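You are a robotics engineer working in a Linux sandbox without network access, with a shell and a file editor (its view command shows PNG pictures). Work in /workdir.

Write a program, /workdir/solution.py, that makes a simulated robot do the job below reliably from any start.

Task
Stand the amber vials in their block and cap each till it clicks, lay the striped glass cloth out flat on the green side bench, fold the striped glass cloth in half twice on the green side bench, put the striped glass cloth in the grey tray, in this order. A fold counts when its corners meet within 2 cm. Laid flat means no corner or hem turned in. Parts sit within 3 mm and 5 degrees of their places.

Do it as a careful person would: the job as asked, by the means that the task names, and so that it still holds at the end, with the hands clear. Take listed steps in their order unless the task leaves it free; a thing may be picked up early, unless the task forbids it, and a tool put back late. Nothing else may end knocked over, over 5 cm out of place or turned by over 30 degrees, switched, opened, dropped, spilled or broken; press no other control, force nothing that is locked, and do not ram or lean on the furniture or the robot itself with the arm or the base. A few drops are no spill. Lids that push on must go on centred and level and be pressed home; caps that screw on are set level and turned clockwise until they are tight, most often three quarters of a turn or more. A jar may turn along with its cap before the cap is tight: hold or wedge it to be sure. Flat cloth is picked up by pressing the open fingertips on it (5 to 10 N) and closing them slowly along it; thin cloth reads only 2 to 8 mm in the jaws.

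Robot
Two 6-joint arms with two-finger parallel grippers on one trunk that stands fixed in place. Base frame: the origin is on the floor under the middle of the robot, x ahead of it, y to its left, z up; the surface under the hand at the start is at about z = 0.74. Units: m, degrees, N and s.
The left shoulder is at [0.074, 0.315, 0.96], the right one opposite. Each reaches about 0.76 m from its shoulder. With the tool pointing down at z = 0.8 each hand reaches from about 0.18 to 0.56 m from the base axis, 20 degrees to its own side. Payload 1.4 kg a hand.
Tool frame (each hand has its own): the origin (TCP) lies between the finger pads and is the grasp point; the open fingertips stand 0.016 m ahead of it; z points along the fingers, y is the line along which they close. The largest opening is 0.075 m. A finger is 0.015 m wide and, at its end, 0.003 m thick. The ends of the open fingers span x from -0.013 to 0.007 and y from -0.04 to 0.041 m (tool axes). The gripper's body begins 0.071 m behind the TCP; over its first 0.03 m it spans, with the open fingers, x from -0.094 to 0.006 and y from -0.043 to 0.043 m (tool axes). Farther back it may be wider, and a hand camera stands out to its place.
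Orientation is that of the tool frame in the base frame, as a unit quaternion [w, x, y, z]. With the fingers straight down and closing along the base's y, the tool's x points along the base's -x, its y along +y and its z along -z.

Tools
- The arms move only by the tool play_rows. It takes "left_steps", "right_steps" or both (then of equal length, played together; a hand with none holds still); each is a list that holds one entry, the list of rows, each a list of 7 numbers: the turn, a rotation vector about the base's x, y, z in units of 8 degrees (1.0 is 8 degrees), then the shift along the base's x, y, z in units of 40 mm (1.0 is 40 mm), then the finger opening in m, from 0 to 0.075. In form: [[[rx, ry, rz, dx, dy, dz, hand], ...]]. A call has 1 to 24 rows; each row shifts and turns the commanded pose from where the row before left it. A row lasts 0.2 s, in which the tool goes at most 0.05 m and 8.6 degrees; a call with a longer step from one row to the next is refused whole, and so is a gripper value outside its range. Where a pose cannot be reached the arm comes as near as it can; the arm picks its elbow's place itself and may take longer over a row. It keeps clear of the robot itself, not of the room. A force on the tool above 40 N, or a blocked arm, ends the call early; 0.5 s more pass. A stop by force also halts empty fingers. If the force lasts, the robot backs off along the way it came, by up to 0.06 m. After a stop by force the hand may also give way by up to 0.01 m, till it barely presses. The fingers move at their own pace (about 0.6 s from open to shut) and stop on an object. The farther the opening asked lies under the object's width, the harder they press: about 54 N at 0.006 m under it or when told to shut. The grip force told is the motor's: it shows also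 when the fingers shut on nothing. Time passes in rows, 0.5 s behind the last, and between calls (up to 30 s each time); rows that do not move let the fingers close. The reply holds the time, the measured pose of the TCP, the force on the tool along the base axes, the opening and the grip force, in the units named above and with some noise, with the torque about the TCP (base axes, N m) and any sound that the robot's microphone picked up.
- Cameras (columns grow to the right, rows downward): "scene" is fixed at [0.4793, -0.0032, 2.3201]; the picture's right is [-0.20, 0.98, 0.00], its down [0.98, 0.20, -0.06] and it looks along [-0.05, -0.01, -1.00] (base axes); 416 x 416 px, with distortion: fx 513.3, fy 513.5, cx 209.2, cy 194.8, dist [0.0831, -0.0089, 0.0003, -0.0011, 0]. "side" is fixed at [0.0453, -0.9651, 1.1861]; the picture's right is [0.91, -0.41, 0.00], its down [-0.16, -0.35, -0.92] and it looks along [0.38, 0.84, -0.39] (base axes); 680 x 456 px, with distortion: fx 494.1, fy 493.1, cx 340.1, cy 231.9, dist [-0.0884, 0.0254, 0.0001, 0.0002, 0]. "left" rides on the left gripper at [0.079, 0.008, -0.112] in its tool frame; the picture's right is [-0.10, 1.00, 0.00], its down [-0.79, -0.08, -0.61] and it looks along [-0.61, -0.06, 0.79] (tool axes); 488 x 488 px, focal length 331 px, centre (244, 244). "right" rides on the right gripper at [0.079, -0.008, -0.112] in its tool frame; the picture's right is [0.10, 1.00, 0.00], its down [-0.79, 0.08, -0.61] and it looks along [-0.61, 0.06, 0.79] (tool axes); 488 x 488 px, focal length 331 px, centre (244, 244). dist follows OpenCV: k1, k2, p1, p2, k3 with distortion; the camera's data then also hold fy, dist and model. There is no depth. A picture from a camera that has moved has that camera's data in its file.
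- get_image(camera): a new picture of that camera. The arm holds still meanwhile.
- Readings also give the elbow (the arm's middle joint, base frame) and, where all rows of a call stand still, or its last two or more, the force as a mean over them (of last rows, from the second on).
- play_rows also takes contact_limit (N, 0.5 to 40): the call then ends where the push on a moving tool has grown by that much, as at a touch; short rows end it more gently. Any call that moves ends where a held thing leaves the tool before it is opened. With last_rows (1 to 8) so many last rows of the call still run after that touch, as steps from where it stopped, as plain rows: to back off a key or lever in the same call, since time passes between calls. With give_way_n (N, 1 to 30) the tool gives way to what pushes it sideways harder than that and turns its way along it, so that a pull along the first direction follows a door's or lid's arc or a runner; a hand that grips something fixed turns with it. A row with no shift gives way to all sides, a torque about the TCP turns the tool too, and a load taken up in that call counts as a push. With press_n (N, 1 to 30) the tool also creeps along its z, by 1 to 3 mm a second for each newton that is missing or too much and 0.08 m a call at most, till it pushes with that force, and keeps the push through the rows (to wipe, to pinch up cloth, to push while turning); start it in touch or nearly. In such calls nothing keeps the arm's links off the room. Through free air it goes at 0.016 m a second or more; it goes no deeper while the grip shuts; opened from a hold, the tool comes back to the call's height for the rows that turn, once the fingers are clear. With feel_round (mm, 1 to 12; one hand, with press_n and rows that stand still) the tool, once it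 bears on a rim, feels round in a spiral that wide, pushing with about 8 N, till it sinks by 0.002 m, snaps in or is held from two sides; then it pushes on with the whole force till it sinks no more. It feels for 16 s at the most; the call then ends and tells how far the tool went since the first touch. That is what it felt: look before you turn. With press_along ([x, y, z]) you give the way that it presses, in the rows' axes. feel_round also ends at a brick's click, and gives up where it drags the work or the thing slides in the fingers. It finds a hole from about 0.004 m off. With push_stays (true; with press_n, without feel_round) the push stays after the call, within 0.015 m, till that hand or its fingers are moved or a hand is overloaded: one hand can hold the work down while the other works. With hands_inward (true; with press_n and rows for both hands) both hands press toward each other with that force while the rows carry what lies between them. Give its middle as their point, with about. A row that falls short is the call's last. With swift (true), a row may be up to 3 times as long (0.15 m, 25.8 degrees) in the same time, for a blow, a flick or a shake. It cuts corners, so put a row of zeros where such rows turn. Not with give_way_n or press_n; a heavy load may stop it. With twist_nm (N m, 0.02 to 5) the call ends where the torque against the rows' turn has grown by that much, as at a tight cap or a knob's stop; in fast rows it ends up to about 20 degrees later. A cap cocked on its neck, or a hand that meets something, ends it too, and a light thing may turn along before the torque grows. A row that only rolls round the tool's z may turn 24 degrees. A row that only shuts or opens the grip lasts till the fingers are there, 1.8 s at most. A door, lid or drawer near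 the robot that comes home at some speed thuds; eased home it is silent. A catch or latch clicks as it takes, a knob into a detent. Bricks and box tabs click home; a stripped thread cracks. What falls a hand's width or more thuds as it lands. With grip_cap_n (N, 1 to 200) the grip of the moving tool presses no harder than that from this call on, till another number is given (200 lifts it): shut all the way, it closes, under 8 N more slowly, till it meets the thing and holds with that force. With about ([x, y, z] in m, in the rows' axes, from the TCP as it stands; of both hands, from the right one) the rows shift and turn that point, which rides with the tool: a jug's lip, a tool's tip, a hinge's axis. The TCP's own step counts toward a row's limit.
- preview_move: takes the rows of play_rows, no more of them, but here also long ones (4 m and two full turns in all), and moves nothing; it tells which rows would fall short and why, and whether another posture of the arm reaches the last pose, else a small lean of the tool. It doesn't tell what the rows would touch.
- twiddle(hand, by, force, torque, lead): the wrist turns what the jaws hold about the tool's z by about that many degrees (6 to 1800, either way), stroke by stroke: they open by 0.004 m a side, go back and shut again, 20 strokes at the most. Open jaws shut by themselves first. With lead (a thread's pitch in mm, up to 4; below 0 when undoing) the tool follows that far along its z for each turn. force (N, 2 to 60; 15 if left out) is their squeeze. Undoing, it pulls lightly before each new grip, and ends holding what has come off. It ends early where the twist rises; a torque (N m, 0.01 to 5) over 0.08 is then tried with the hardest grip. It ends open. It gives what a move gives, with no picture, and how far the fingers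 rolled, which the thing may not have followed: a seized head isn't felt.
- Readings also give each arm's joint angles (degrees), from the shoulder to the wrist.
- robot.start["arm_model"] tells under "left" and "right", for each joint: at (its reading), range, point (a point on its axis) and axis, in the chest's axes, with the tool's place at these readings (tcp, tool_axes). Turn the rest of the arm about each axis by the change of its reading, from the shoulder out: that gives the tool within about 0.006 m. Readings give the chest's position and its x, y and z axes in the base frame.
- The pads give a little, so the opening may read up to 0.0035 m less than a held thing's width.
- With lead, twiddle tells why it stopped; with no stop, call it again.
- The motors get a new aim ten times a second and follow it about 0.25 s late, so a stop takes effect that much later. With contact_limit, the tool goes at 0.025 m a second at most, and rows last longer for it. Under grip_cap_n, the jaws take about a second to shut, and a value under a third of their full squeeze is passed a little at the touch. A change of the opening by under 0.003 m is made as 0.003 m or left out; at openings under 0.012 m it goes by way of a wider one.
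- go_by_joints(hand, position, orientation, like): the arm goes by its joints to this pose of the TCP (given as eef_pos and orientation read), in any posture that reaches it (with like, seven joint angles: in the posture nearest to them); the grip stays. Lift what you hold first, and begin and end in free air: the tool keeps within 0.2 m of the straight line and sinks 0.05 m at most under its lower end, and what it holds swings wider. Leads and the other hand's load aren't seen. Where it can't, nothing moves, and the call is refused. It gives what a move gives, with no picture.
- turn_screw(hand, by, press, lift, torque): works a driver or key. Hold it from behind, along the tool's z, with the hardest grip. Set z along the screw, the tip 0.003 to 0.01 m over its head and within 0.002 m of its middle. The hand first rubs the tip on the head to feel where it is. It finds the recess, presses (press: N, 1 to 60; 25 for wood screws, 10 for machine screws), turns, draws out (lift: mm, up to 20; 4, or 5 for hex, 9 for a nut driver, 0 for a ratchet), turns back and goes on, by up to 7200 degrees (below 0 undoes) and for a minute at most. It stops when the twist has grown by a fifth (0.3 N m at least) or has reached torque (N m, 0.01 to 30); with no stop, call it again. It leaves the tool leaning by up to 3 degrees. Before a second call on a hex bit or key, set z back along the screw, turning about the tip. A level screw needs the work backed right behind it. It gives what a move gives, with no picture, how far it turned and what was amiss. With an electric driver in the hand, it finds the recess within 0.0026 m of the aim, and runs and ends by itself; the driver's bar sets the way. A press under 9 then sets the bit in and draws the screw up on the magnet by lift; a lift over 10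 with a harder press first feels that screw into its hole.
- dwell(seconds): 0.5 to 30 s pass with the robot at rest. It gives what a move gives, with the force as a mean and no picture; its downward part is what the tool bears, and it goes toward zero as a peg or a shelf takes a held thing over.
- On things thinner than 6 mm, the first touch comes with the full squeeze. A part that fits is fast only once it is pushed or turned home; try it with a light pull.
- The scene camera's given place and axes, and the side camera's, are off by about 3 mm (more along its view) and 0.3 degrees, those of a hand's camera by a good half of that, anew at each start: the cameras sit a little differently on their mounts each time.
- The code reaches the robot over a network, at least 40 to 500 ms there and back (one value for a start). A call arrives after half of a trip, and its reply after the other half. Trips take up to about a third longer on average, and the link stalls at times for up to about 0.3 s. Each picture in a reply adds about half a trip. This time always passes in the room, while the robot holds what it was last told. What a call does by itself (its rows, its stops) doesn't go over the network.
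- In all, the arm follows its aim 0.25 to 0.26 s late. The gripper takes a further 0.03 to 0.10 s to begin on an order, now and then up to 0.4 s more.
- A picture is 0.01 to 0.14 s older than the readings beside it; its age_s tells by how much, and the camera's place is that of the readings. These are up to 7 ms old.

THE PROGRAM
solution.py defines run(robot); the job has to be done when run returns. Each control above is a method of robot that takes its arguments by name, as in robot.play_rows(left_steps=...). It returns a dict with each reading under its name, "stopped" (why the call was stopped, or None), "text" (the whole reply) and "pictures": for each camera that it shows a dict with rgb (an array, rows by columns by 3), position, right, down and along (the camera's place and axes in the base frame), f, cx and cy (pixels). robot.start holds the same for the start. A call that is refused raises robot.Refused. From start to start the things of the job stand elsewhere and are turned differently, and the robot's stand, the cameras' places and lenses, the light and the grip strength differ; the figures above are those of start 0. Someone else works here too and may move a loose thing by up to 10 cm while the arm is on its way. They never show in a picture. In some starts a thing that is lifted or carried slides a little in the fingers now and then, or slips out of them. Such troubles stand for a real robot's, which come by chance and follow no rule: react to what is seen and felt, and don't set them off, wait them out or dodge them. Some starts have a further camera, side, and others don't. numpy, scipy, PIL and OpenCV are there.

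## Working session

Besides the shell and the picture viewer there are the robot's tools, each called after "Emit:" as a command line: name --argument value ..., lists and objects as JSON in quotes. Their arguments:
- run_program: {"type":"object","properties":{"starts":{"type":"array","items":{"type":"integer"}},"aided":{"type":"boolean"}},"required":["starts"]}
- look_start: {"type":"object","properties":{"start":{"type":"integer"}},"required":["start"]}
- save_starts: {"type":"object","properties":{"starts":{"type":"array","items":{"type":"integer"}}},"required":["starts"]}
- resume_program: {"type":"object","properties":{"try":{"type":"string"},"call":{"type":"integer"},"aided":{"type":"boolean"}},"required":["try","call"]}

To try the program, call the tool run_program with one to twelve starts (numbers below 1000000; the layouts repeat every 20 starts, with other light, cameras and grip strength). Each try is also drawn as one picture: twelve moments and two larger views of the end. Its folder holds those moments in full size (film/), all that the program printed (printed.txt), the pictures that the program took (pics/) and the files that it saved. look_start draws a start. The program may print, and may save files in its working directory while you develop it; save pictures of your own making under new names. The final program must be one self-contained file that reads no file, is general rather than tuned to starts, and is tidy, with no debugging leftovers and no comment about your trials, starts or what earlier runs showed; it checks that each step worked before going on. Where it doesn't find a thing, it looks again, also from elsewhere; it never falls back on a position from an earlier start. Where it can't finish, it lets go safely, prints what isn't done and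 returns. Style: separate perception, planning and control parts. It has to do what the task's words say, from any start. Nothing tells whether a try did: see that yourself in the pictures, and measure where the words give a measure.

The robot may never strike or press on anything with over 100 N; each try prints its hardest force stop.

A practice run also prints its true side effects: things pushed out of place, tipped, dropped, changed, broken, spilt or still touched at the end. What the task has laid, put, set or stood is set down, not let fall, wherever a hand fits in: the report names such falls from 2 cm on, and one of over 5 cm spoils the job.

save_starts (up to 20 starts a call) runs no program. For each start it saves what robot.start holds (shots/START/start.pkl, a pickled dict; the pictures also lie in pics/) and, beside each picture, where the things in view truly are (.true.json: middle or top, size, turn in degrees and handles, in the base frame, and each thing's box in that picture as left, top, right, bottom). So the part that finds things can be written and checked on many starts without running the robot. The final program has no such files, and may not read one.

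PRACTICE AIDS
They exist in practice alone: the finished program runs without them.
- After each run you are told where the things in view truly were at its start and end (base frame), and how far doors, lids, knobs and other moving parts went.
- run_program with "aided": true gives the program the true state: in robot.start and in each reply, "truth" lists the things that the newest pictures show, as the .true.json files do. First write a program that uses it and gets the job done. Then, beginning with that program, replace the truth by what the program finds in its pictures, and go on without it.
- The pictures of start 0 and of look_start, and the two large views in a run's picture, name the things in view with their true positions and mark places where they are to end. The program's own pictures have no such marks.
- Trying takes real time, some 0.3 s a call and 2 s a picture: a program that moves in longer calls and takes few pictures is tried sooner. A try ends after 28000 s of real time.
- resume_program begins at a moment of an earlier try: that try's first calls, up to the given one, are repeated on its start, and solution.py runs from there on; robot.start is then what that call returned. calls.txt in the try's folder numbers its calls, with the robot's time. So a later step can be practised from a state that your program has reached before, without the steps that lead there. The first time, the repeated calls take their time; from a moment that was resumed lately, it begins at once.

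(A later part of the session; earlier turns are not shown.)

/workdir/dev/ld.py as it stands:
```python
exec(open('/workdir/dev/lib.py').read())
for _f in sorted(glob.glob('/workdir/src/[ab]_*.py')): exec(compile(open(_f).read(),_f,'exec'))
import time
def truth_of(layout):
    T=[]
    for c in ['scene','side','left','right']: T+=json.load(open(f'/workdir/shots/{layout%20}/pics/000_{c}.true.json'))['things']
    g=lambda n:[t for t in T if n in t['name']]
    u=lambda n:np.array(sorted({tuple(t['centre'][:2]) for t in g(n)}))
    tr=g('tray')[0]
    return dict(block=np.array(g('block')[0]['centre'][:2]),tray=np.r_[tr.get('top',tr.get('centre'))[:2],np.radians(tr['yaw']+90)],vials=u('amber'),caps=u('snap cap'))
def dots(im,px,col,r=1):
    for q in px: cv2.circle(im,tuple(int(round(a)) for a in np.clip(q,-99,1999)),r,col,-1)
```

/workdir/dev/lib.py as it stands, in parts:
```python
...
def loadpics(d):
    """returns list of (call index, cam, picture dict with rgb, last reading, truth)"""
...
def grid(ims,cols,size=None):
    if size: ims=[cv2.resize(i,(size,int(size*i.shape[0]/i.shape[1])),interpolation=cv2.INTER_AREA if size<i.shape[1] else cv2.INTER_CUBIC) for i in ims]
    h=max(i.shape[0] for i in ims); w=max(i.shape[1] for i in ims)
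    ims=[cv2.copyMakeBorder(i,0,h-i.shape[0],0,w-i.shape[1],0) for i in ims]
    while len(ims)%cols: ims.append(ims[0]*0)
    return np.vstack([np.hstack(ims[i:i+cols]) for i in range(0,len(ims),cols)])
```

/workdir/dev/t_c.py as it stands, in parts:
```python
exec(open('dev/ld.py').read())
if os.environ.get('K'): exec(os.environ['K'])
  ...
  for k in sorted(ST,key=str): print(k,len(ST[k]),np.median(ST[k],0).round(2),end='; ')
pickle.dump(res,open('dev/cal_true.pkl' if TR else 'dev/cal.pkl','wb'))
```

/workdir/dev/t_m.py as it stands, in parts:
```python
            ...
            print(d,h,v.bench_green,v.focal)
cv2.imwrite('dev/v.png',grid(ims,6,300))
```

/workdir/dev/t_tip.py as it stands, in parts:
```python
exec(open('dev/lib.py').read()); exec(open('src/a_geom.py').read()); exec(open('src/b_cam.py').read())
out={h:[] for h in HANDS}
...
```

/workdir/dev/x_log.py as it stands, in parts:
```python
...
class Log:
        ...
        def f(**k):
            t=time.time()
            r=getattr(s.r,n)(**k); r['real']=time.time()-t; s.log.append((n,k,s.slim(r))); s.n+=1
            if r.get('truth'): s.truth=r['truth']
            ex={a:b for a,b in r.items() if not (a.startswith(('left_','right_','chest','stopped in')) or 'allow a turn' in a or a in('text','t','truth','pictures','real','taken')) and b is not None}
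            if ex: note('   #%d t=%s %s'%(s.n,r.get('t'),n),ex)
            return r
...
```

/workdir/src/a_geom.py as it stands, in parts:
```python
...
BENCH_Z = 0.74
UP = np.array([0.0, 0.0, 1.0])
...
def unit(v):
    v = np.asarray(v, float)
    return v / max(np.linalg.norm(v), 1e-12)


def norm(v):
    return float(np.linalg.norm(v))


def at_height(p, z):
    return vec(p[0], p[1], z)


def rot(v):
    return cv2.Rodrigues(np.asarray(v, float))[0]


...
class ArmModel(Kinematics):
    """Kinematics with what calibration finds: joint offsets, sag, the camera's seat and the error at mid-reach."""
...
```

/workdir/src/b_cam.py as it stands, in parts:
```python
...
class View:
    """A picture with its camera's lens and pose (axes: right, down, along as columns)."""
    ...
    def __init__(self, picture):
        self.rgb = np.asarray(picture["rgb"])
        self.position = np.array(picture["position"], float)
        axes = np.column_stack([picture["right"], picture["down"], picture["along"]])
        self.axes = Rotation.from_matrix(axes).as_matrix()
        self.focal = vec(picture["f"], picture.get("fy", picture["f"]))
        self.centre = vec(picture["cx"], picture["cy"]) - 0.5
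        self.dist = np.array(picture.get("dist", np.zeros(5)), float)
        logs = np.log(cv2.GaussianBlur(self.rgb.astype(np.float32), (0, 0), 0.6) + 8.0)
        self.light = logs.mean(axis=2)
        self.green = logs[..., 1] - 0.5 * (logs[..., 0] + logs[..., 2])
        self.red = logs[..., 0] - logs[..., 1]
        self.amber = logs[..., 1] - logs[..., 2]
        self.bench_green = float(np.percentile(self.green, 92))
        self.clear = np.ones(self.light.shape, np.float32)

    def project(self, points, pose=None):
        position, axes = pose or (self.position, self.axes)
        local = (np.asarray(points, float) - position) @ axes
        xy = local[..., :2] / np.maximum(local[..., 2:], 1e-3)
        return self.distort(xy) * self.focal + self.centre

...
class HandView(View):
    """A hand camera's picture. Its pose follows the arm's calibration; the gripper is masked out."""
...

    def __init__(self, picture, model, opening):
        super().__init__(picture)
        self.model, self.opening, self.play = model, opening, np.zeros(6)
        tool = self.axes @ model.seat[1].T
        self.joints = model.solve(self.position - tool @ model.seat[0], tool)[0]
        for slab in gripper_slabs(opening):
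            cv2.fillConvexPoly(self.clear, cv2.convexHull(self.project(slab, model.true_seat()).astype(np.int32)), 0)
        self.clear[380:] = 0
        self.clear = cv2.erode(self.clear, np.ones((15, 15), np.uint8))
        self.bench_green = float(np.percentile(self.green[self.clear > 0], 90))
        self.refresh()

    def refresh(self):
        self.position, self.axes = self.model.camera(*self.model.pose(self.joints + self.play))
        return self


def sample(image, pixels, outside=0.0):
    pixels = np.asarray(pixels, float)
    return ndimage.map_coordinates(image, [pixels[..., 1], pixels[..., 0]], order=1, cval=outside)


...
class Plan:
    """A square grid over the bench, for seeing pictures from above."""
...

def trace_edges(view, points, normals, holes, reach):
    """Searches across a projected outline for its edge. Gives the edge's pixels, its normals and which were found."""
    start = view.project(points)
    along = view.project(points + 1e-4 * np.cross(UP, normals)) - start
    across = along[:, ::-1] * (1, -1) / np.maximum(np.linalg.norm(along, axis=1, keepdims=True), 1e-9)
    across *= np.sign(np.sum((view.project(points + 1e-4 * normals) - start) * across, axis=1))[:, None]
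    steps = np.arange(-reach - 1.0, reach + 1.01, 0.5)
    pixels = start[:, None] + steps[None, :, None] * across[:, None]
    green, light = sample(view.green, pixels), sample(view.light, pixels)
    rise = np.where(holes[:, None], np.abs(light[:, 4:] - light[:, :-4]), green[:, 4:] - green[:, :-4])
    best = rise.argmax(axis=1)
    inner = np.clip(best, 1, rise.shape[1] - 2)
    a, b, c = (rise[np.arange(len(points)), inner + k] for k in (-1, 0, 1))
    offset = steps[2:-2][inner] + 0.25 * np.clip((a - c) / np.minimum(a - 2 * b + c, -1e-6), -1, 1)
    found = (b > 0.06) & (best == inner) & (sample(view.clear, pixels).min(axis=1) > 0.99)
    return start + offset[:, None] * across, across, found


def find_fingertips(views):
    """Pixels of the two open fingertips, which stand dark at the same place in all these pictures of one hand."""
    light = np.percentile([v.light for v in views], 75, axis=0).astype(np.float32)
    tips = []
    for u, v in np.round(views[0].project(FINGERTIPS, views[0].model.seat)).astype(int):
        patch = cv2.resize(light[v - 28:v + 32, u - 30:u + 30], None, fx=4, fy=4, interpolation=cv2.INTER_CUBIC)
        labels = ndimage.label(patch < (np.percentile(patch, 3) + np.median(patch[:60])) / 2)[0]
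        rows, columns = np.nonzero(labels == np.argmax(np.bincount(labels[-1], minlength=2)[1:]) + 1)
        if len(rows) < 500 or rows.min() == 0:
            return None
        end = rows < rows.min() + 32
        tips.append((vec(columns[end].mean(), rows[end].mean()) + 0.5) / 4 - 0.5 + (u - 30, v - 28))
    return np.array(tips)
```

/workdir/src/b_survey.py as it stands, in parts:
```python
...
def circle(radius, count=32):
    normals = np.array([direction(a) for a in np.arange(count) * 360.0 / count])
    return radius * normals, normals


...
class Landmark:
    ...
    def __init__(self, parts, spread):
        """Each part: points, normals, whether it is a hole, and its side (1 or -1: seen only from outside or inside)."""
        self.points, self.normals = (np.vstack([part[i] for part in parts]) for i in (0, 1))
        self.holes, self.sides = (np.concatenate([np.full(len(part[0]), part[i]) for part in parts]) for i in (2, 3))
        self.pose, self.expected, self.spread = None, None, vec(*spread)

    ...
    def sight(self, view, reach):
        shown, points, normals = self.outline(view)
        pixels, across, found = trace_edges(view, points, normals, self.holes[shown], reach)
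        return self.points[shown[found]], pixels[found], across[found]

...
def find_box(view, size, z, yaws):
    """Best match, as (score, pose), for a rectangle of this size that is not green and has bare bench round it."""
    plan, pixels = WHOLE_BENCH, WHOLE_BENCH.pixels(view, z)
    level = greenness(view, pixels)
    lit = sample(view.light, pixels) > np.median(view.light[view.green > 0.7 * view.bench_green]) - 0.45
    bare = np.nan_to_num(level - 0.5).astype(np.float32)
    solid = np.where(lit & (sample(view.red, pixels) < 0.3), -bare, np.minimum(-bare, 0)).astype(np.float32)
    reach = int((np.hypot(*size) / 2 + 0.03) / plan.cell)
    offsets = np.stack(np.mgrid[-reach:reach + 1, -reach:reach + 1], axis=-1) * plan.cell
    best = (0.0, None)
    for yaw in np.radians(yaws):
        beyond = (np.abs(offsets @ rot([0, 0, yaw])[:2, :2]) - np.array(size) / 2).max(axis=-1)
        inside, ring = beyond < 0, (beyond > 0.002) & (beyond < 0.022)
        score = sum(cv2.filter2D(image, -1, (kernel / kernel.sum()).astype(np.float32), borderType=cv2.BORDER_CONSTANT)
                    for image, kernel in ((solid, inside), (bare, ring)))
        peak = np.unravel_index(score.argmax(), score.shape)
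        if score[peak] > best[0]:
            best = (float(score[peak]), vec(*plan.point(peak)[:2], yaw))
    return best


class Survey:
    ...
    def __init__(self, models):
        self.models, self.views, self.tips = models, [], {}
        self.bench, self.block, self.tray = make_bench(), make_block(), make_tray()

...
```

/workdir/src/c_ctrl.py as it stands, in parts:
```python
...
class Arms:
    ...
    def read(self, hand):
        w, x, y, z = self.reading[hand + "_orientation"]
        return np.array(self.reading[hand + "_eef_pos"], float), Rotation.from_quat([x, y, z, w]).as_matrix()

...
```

```bash
cd /workdir && cat > dev/t_v.py <<'EOF'
exec(open('dev/ld.py').read())
cal=pickle.load(open('dev/cal_true.pkl','rb')); ims=[]
for st in (1,2,6,9,10,13):
    d=f'runs/009_start{st}'; L,pics=loadpics(d); m=ArmModel(L[0][2],'left'); m.errors=cal[d,'left']; T=truth_of(st)
    vs=[HandView(p[2],m,0.075) for p in pics if p[1]=='left']
    for kind in ('vials','caps'):
        c=[]
        for v in vs:
            for x in T[kind]:
                P=at_height(x,0.766 if kind=='vials' else 0.746); u=v.project(P)
                if sample(cv2.erode(v.clear,np.ones((41,41))),u[None])[0]>0.9 and 45<u[0]<440 and u[1]>40: c.append((norm(P-v.position),v,P))
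        c.sort(key=lambda a:a[0])
        for dist,v,P in c[:2 if kind=='vials' else 1]:
            side=unit(np.cross(UP,v.position-P)); a=np.arange(-0.03,0.03,0.0002); z=np.arange(0.04,-0.04,-0.0002)
            G=P+a[None,:,None]*side+z[:,None,None]*UP; u=v.project(G).astype(np.float32); im=cv2.remap(v.rgb[:,:,::-1],u[...,0],u[...,1],cv2.INTER_CUBIC)
            cv2.putText(im,'%d el%.0f'%(st,np.degrees(np.arcsin((v.position-P)[2]/dist))),(2,14),0,0.5,(0,255,255),1)
            uc=v.project(P[None]); print(st,kind,[round(float(sample(f,uc)[0]),2) for f in (v.light,v.green,v.red,v.amber)],'bench',[round(float(np.median(f[(v.green>0.15)&(v.clear>0)])),2) for f in (v.light,v.green,v.red,v.amber)])
            ims.append(im)
cv2.imwrite('dev/v.png',grid(ims,6))
EOF
python3 dev/t_v.py
```

```text
1 vials [4.03, -0.04, 0.55, 0.46] bench [4.76, 0.2, -0.2, 0.2]
1 vials [3.8, 0.06, 0.49, 0.61] bench [4.72, 0.19, -0.19, 0.19]
1 caps [5.27, -0.0, 0.06, 0.05] bench [4.7, 0.19, -0.19, 0.19]
2 vials [4.12, 0.03, 0.44, 0.5] bench [5.03, 0.18, -0.22, 0.15]
2 vials [4.23, 0.08, 0.41, 0.56] bench [4.99, 0.19, -0.22, 0.15]
2 caps [5.55, 0.0, 0.01, 0.01] bench [5.04, 0.19, -0.22, 0.15]
6 vials [4.19, 0.04, 0.5, 0.58] bench [5.09, 0.19, -0.17, 0.21]
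6 vials [4.29, 0.03, 0.34, 0.4] bench [5.0, 0.19, -0.17, 0.21]
6 caps [5.55, 0.01, 0.02, 0.04] bench [5.09, 0.19, -0.17, 0.21]
9 vials [4.26, 0.02, 0.44, 0.48] bench [5.09, 0.19, -0.15, 0.23]
9 vials [4.23, 0.03, 0.52, 0.58] bench [5.09, 0.19, -0.15, 0.23]
9 caps [5.54, 0.02, 0.01, 0.06] bench [5.03, 0.19, -0.15, 0.23]
10 vials [4.11, 0.04, 0.41, 0.49] bench [5.05, 0.2, -0.27, 0.13]
10 vials [4.18, 0.02, 0.38, 0.43] bench [5.14, 0.2, -0.27, 0.13]
10 caps [5.54, 0.0, -0.02, -0.02] bench [5.15, 0.2, -0.26, 0.13]
13 vials [4.12, 0.01, 0.54, 0.56] bench [4.96, 0.21, -0.24, 0.18]
13 vials [4.26, 0.02, 0.34, 0.37] bench [4.96, 0.2, -0.23, 0.17]
13 caps [5.44, 0.02, -0.01, 0.03] bench [4.96, 0.2, -0.23, 0.17]
```

View /workdir/dev/v.png

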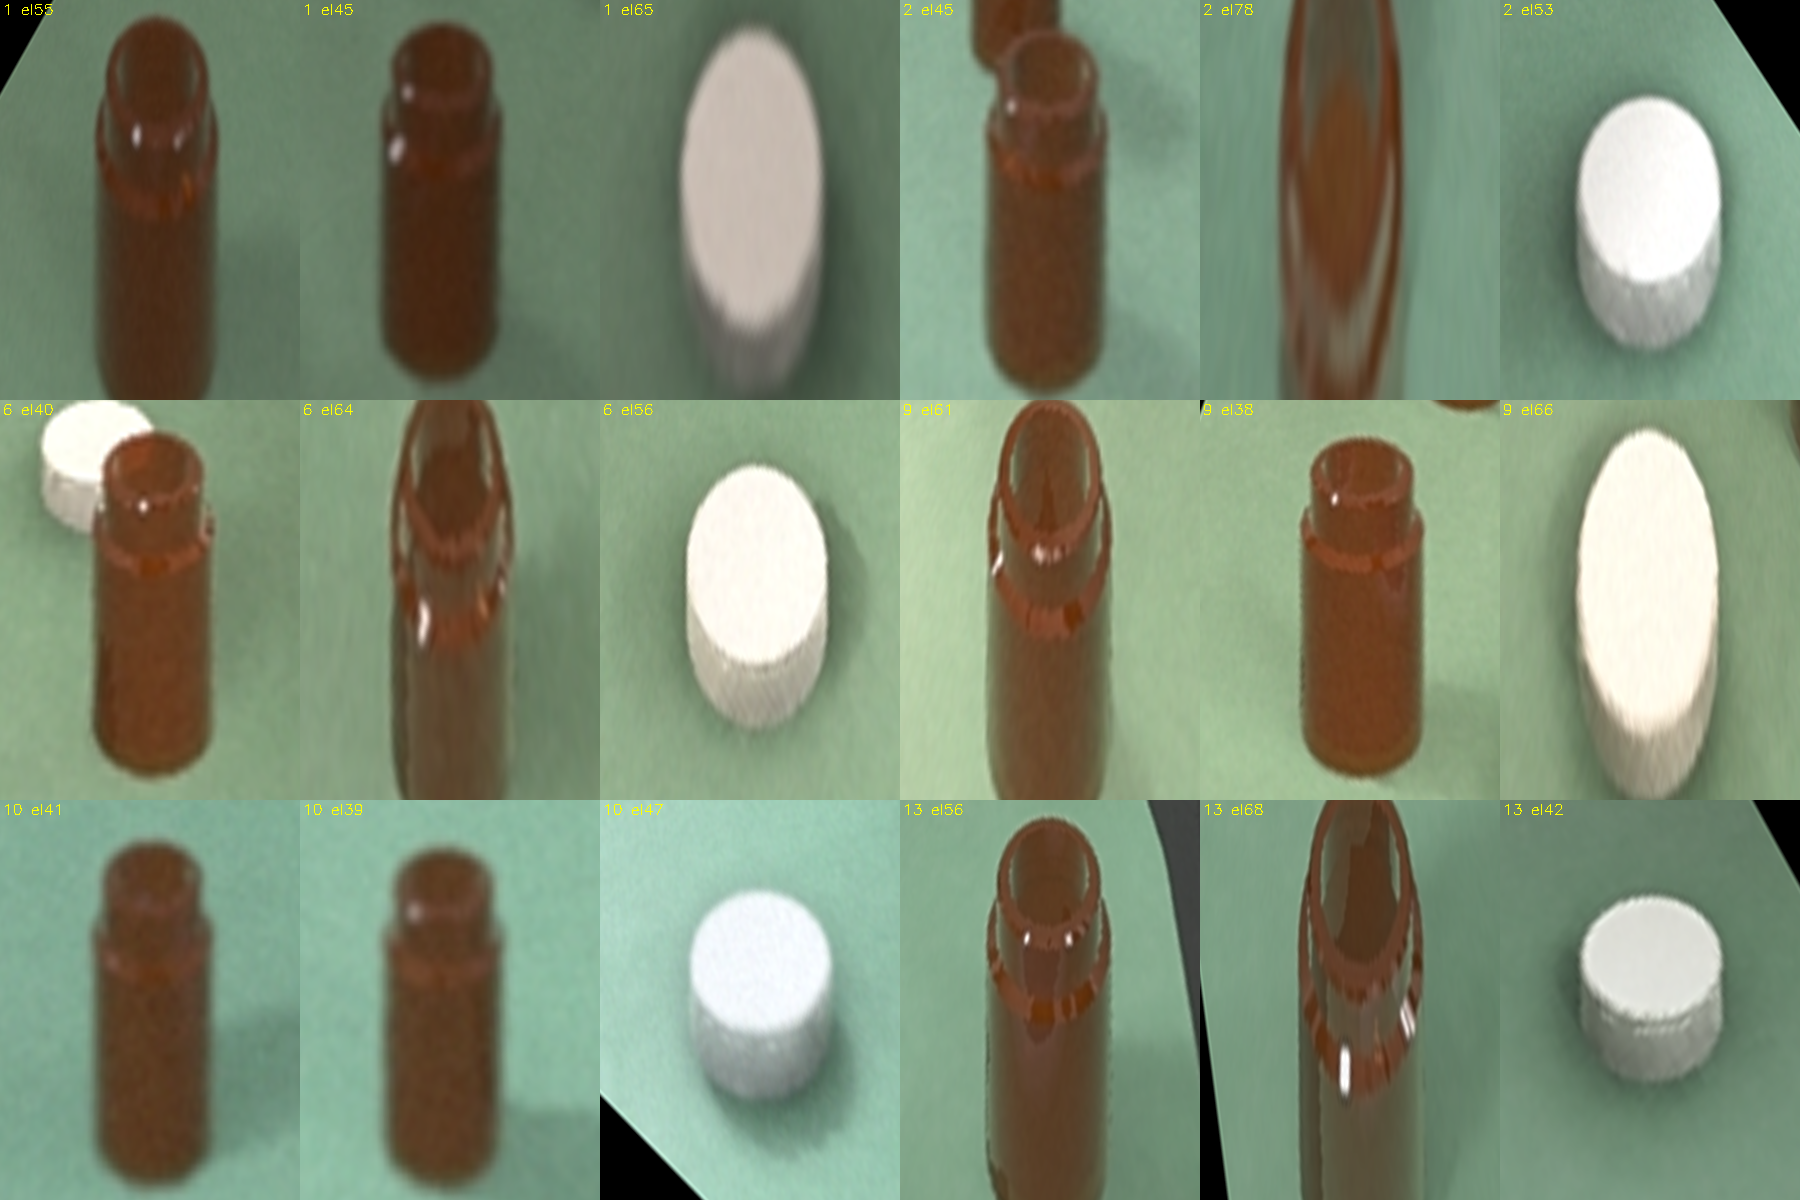

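```bash
cd /workdir && python3 - <<'EOF'
s=open('src/b_cam.py').read()
i=s.index("        logs = np.log("); j=s.index("    def project(")
s=s[:i]+'''        self.clear = np.ones(self.rgb.shape[:2], np.float32)
        self.measure_colours()

    def measure_colours(self):
        """Logarithms of brightness and of colour ratios, the latter freed of the camera's cast by the bench's colour."""
        logs = np.log(cv2.GaussianBlur(self.rgb.astype(np.float32), (0, 0), 0.6) + 8.0)
        self.light = logs.mean(axis=2)
        self.green = logs[..., 1] - 0.5 * (logs[..., 0] + logs[..., 2])
        self.bench_green = float(np.clip(np.percentile(self.green[self.clear > 0], 90), 0.17, 0.26))
        bench = (self.green > 0.75 * self.bench_green) & (self.green < 0.3) & (self.clear > 0)
        warm = logs[..., 0] - logs[..., 2]
        self.bench_light = float(np.median(self.light[bench] if bench.sum() > 500 else self.light))
        warm -= np.median(warm[bench]) + 0.07 if bench.sum() > 500 else 0.0
        self.red, self.amber = warm / 2 - self.green, warm / 2 + self.green

'''+s[j:]
s=s.replace('''        self.bench_green = float(np.percentile(self.green[self.clear > 0], 90))
        self.refresh()''','''        self.measure_colours()
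        self.refresh()''')
s=s.replace("    def __init__(self, picture, model, opening):","    def __init__(self, picture, model, opening, border=7):").replace("np.ones((15, 15), np.uint8)","np.ones((2 * border + 1,) * 2, np.uint8)")
i=s.index("def trace_edges"); j=s.index("def find_fingertips")
s=s[:i]+'''def trace_edges(view, image, points, normals, reach, tangents=None, either=False):
    """Searches across a projected outline for the place where the image rises outward (or changes either way).

    Gives those pixels, the directions of the search and which of them were found."""
    start = view.project(points)
    along = view.project(points + 1e-4 * (np.cross(UP, normals) if tangents is None else tangents)) - start
    across = along[:, ::-1] * (1, -1) / np.maximum(np.linalg.norm(along, axis=1, keepdims=True), 1e-9)
    across *= np.sign(np.sum((view.project(points + 1e-4 * normals) - start) * across, axis=1))[:, None]
    steps = np.arange(-reach - 1.0, reach + 1.01, 0.5)
    pixels = start[:, None] + steps[None, :, None] * across[:, None]
    values = sample(image, pixels)
    rise = np.abs(values[:, 4:] - values[:, :-4]) if either else values[:, 4:] - values[:, :-4]
    best = rise.argmax(axis=1)
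    inner = np.clip(best, 1, rise.shape[1] - 2)
    a, b, c = (rise[np.arange(len(points)), inner + k] for k in (-1, 0, 1))
    offset = steps[2:-2][inner] + 0.25 * np.clip((a - c) / np.minimum(a - 2 * b + c, -1e-6), -1, 1)
    found = (b > 0.06) & (best == inner) & (sample(view.clear, pixels).min(axis=1) > 0.99)
    return start + offset[:, None] * across, across, found


def peaks(score, least, apart, most):
    """Indices of the highest local maxima."""
    found = np.argwhere((score >= least) & (score == ndimage.maximum_filter(score, 2 * apart + 1)))
    return found[np.argsort(-score[tuple(found.T)])[:most]]


'''+s[j:]
open('src/b_cam.py','w').write(s)
s=open('src/b_survey.py').read()
s=s.replace('''        pixels, across, found = trace_edges(view, points, normals, self.holes[shown], reach)
        return''','''        pixels, across, found = trace_edges(view, view.green, points, normals, reach)
        holes = self.holes[shown]
        pixels[holes], _, found[holes] = trace_edges(view, view.light, points[holes], normals[holes], reach, either=True)
        return''')
s=s.replace("np.median(view.light[view.green > 0.7 * view.bench_green]) - 0.45","view.bench_light - 0.45")
open('src/b_survey.py','w').write(s)
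EOF
cat > src/b_things.py <<'EOF'


# =====================================================================================================
# Perception: vials and caps
# =====================================================================================================

class Round:
    """A kind of round part. Its pose is the middle of its foot and the direction of its axis."""

    def fit(self, view, foot, axis=UP, frame=np.eye(3), spread=(0.02, 0.02, 0.0005, 0.001), reaches=(7, 4, 2)):
        """Fits shifts along the frame's axes and a lean about its y. Gives foot, axis and the share of edge found."""
        image, x = self.edge_image(view), np.zeros(4)

        def moved(points, x):
            return foot + frame @ x[:3] + points @ rot(x[3] * frame[:, 1]).T

        for reach in reaches:
            turn = rot(x[3] * frame[:, 1])
            points, normals, tangents = self.outline((view.position - moved(np.zeros(3), x)) @ turn, axis)
            pixels, across, found = trace_edges(view, image, moved(points, x), normals @ turn.T, reach, tangents @ turn.T)

            def misfit(x):
                return np.sum((view.project(moved(points, x)) - pixels) * across, axis=1)[found]

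            x = least_squares(lambda x: np.r_[misfit(x), x / spread], x, loss="soft_l1", f_scale=0.6, x_scale=spread).x
        return moved(np.zeros(3), x), rot(x[3] * frame[:, 1]) @ axis, np.sum(np.abs(misfit(x)) < 1.0) / len(points)

    def find(self, view, plan):
        """Feet of all such parts that stand on the bench within the plan."""
        feet, found = np.dstack([plan.xy, np.full(plan.xy.shape[:2], BENCH_Z)]), []
        toward = (view.position - feet) * (1, 1, 0)
        toward /= np.linalg.norm(toward, axis=-1, keepdims=True)
        score = self.likeness(view, feet, toward, np.cross(UP, toward))
        score[np.linalg.norm(feet - view.position, axis=-1) > view.range] = 0
        for index in peaks(score, 0.4, int(0.012 / plan.cell), 10):
            foot, _, share = self.fit(view, feet[tuple(index)], reaches=(4, 3, 2))
            if share > 0.55 and all(norm(foot - other) > 0.02 for other in found):
                found.append(foot)
        return found


class Vial(Round):
    name, radius, height, shoulder, neck = "vial", 0.0123, 0.052, 0.040, 0.010

    def edge_image(self, view):
        return 0.25 * view.light - view.red

    def outline(self, eye, axis):
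        toward = unit(eye - (eye @ axis) * axis)
        side, parts = np.cross(axis, toward), []
        for angle in np.radians(np.linspace(-75, 75, 13)):
            out = np.cos(angle) * toward + np.sin(angle) * side
            parts += [(self.radius * out, out, np.cross(axis, out)),
                      (self.height * axis - self.neck * out, -out, np.cross(axis, out))]
        for way in (-1, 1):
            parts += [(way * self.radius * side + z * axis, way * side, axis) for z in np.linspace(0.003, 0.036, 10)]
        return np.array(parts).transpose(1, 0, 2)

    def likeness(self, view, feet, toward, side):
        amber = np.clip(np.minimum(view.red + 0.05, view.amber - 0.1) / 0.2, 0, 1) * view.clear

        def mean(places):
            return np.mean([sample(amber, view.project(feet + a * toward + b * side + z * UP)) for a, b, z in places], 0)

        inside = mean([(0.008, 0, 0.002), (-0.007, 0, 0.051)] + [(0, b, z) for b in (-0.007, 0.007) for z in (0.01, 0.025, 0.04)])
        return inside - 0.7 * mean([(0.02, 0, 0), (-0.018, 0, 0.052), (0, 0.018, 0.025), (0, -0.018, 0.025)])


class Cap(Round):
    name, radius, height = "cap", 0.014, 0.013

    def edge_image(self, view):
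        return -view.light

    def outline(self, eye, axis):
        first = unit(np.cross(axis, eye))
        normals = circle(1.0)[1] @ np.array([first, np.cross(axis, first), axis])
        return self.radius * normals + self.height * axis, normals, np.cross(axis, normals)

    def likeness(self, view, feet, toward, side):
        def ring(image, radius):
            return np.array([sample(image, view.project(feet + self.height * UP + p)) for p in circle(radius, 8)[0]])

        white = (view.light > view.bench_light + 0.1) & (np.abs(view.green) < 0.08) & (view.red < 0.15) & (view.clear > 0)
        step = np.clip((ring(view.light, 0.010) - ring(view.light, 0.019)) / 0.25, -1, 1)
        return (ring(white.astype(np.float32), 0.010) * step).mean(axis=0)


VIAL, CAP = Vial(), Cap()
EOF
cat > dev/t_d.py <<'EOF'
exec(open('dev/ld.py').read())
cal=pickle.load(open('dev/cal.pkl','rb')); cal=pickle.load(open('dev/cal_true.pkl','rb')); E={'vial':[],'cap':[]}; ims=[]
for st in (1,2,5,6,8,9,10,13):
    d=f'runs/009_start{st}'; L,pics=loadpics(d); m=ArmModel(L[0][2],'left'); m.errors=cal[d,'left']; T=truth_of(st)
    vs=[HandView(p[2],m,0.075) for p in pics if p[1]=='left']+[View(p[2]) for p in pics if p[1]=='scene'][1:]; b=T['block']
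    plan=Plan(b-(0.2,0.45),b+(0.4,0.4),0.003); t=time.time(); o=[]
    for K,tr in ((VIAL,T['vials']),(CAP,T['caps'])):
        cnt=np.zeros(4,int); fp=0
        for i,v in enumerate(vs):
            for f in K.find(v,plan):
                e=np.linalg.norm(tr-f[:2],axis=1)
                if e.min()<0.012: cnt[e.argmin()]+=1 if i<len(vs)-1 else 100; E[K.name].append((norm(f-v.position),*((f[:2]-tr[e.argmin()])@np.array([unit((f-v.position)[:2]),unit(np.cross(UP,f-v.position)[:2])]).T*1e3)))
                else:
                    fp+=1; im=v.rgb[:,:,::-1].copy(); dots(im,v.project(f+K.outline(v.position-f,UP)[0]),(0,255,255)); ims.append(im); print('  false',st,K.name,i,f,e.min())
        o+=[K.name,cnt,fp]
    print(st,*o,'%.2fs'%((time.time()-t)/len(vs)/2))
for k,e in E.items():
    e=np.array(e)
    for lo,hi in((0,0.25),(0.25,0.4),(0.4,0.8),(1,3)): s=e[(e[:,0]>lo)&(e[:,0]<hi),1:]; print(k,lo,len(s),s.mean(0),s.std(0))
if ims: cv2.imwrite('dev/v.png',grid(ims[:12],4,400))
EOF
python3 dev/t_d.py
```

```text
  false 1 vial 5 [0.52  0.482 0.731] 0.012145907998804713
  false 1 cap 3 [0.471 0.018 0.74 ] 0.17985107966229197
  false 1 cap 3 [0.558 0.011 0.74 ] 0.21577175624243877
1 vial [0 1 0 0] 1 cap [104 103 103   1] 2 0.14s
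  false 2 vial 6 [0.554 0.19  0.731] 0.017734343216753698
  false 2 cap 11 [0.403 0.338 0.74 ] 0.08864370740647529
2 vial [103   2   0 100] 1 cap [104 106 105 107] 1 0.13s
  false 5 vial 6 [0.587 0.163 0.733] 0.018427277426849298
  false 5 cap 11 [0.35  0.242 0.74 ] 0.10356927435697817
  false 5 cap 11 [0.323 0.326 0.74 ] 0.09186549561733046
5 vial [104 103 106 100] 1 cap [104 104 110 102] 2 0.13s
  false 6 vial 6 [0.701 0.237 0.734] 0.01659045399358513
  false 6 cap 11 [ 0.566 -0.069  0.74 ] 0.19833640123265686
  false 6 cap 11 [0.506 0.248 0.74 ] 0.1274361401322248
  false 6 cap 11 [0.507 0.291 0.74 ] 0.10361738240717364
6 vial [  3   1 102 100] 1 cap [103 104 106 101] 3 0.12s
  false 8 vial 6 [0.435 0.767 0.732] 0.016897952824993675
  false 8 cap 11 [0.33  0.176 0.74 ] 0.15559431858467207
  false 8 cap 11 [0.384 0.579 0.74 ] 0.07957958690442228
8 vial [103 100 100 100] 1 cap [105 105 103 107] 2 0.12s
  false 9 vial 6 [0.538 0.397 0.733] 0.015164991252174636
  false 9 cap 11 [0.371 0.18  0.74 ] 0.08370853177904806
  false 9 cap 11 [0.398 0.179 0.74 ] 0.09522698718779399
  false 9 cap 11 [0.398 0.222 0.74 ] 0.10312885120816966
9 vial [102 103 100 100] 1 cap [104 105 106 101] 3 0.12s
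  false 10 vial 5 [0.44  0.783 0.729] 0.014604774776521466
  false 10 vial 6 [0.454 0.784 0.73 ] 0.022765199726896956
  false 10 vial 6 [0.592 0.75  0.728] 0.02974826623721742
  false 10 vial 7 [0.562 0.598 0.726] 0.015583029168484664
  false 10 vial 11 [0.268 0.801 0.74 ] 0.014073932187176855
  false 10 cap 11 [0.375 0.669 0.74 ] 0.08400666252331643
  false 10 cap 11 [0.401 0.668 0.74 ] 0.11076123308504353
  false 10 cap 11 [0.374 0.584 0.74 ] 0.05772193330054772
10 vial [  0 101 100 100] 5 cap [103 104 103 105] 3 0.12s
  false 13 vial 6 [0.659 0.034 0.734] 0.016508878939423995
  false 13 vial 11 [ 0.337 -0.115  0.74 ] 0.0173026890890039
13 vial [  0   0 104 101] 2 cap [105 101 103 100] 0 0.12s
vial 0 2 [ 1.8   -0.206] [0.286 0.766]
vial 0.25 27 [ 3.559 -0.533] [3.108 1.319]
vial 0.4 10 [1.62  0.223] [0.733 1.215]
vial 1 19 [ 4.351 -1.164] [3.569 3.974]
cap 0 7 [ 0.06  -0.475] [0.725 1.131]
cap 0.25 67 [-0.086 -0.061] [1.471 1.204]
cap 0.4 53 [-0.65  -0.197] [1.342 1.1  ]
cap 1 25 [ 1.694 -0.184] [4.025 4.291]
```

```bash
cd /workdir; ls; wc -l src/*.py dev/*.py; cat dev/mk.sh
```

```text
dev
pics
runs
shots
solution.py
src
start0
  185 src/a_geom.py
  151 src/b_cam.py
  202 src/b_survey.py
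   89 src/b_things.py
  139 src/c_ctrl.py
   11 dev/alt.py
    9 dev/crop.py
   29 dev/e1.py
   53 dev/e2.py
   58 dev/e3.py
   65 dev/e4.py
   32 dev/e5.py
   15 dev/e6.py
   21 dev/k0.py
   12 dev/ld.py
   24 dev/lib.py
   10 dev/mo.py
   11 dev/mont.py
   30 dev/t_c.py
   20 dev/t_d.py
    8 dev/t_e.py
   43 dev/t_fit.py
   13 dev/t_g.py
   27 dev/t_k.py
   45 dev/t_k2.py
   15 dev/t_lag.py
   11 dev/t_m.py
   15 dev/t_o.py
   59 dev/t_pnp.py
   19 dev/t_r2.py
   28 dev/t_room.py
    9 dev/t_s.py
   17 dev/t_stiff.py
   14 dev/t_tip.py
   19 dev/t_v.py
   28 dev/x_core.py
   24 dev/x_log.py
 1560 total
#!/bin/bash
# mk.sh exp [rundir]: builds solution.py for an experiment
cd /workdir
cat src/a_geom.py src/b_cam.py src/c_ctrl.py dev/x_log.py > solution.py
if [ -n "$2" ]; then python3 - "$2" >> solution.py <<'PY'
import pickle,sys
s=pickle.load(open(sys.argv[1]+'/log.pkl','rb'))[0][2]
print('START0=',repr(pickle.dumps(s)))
PY
fi
cat dev/$1.py >> solution.py
```

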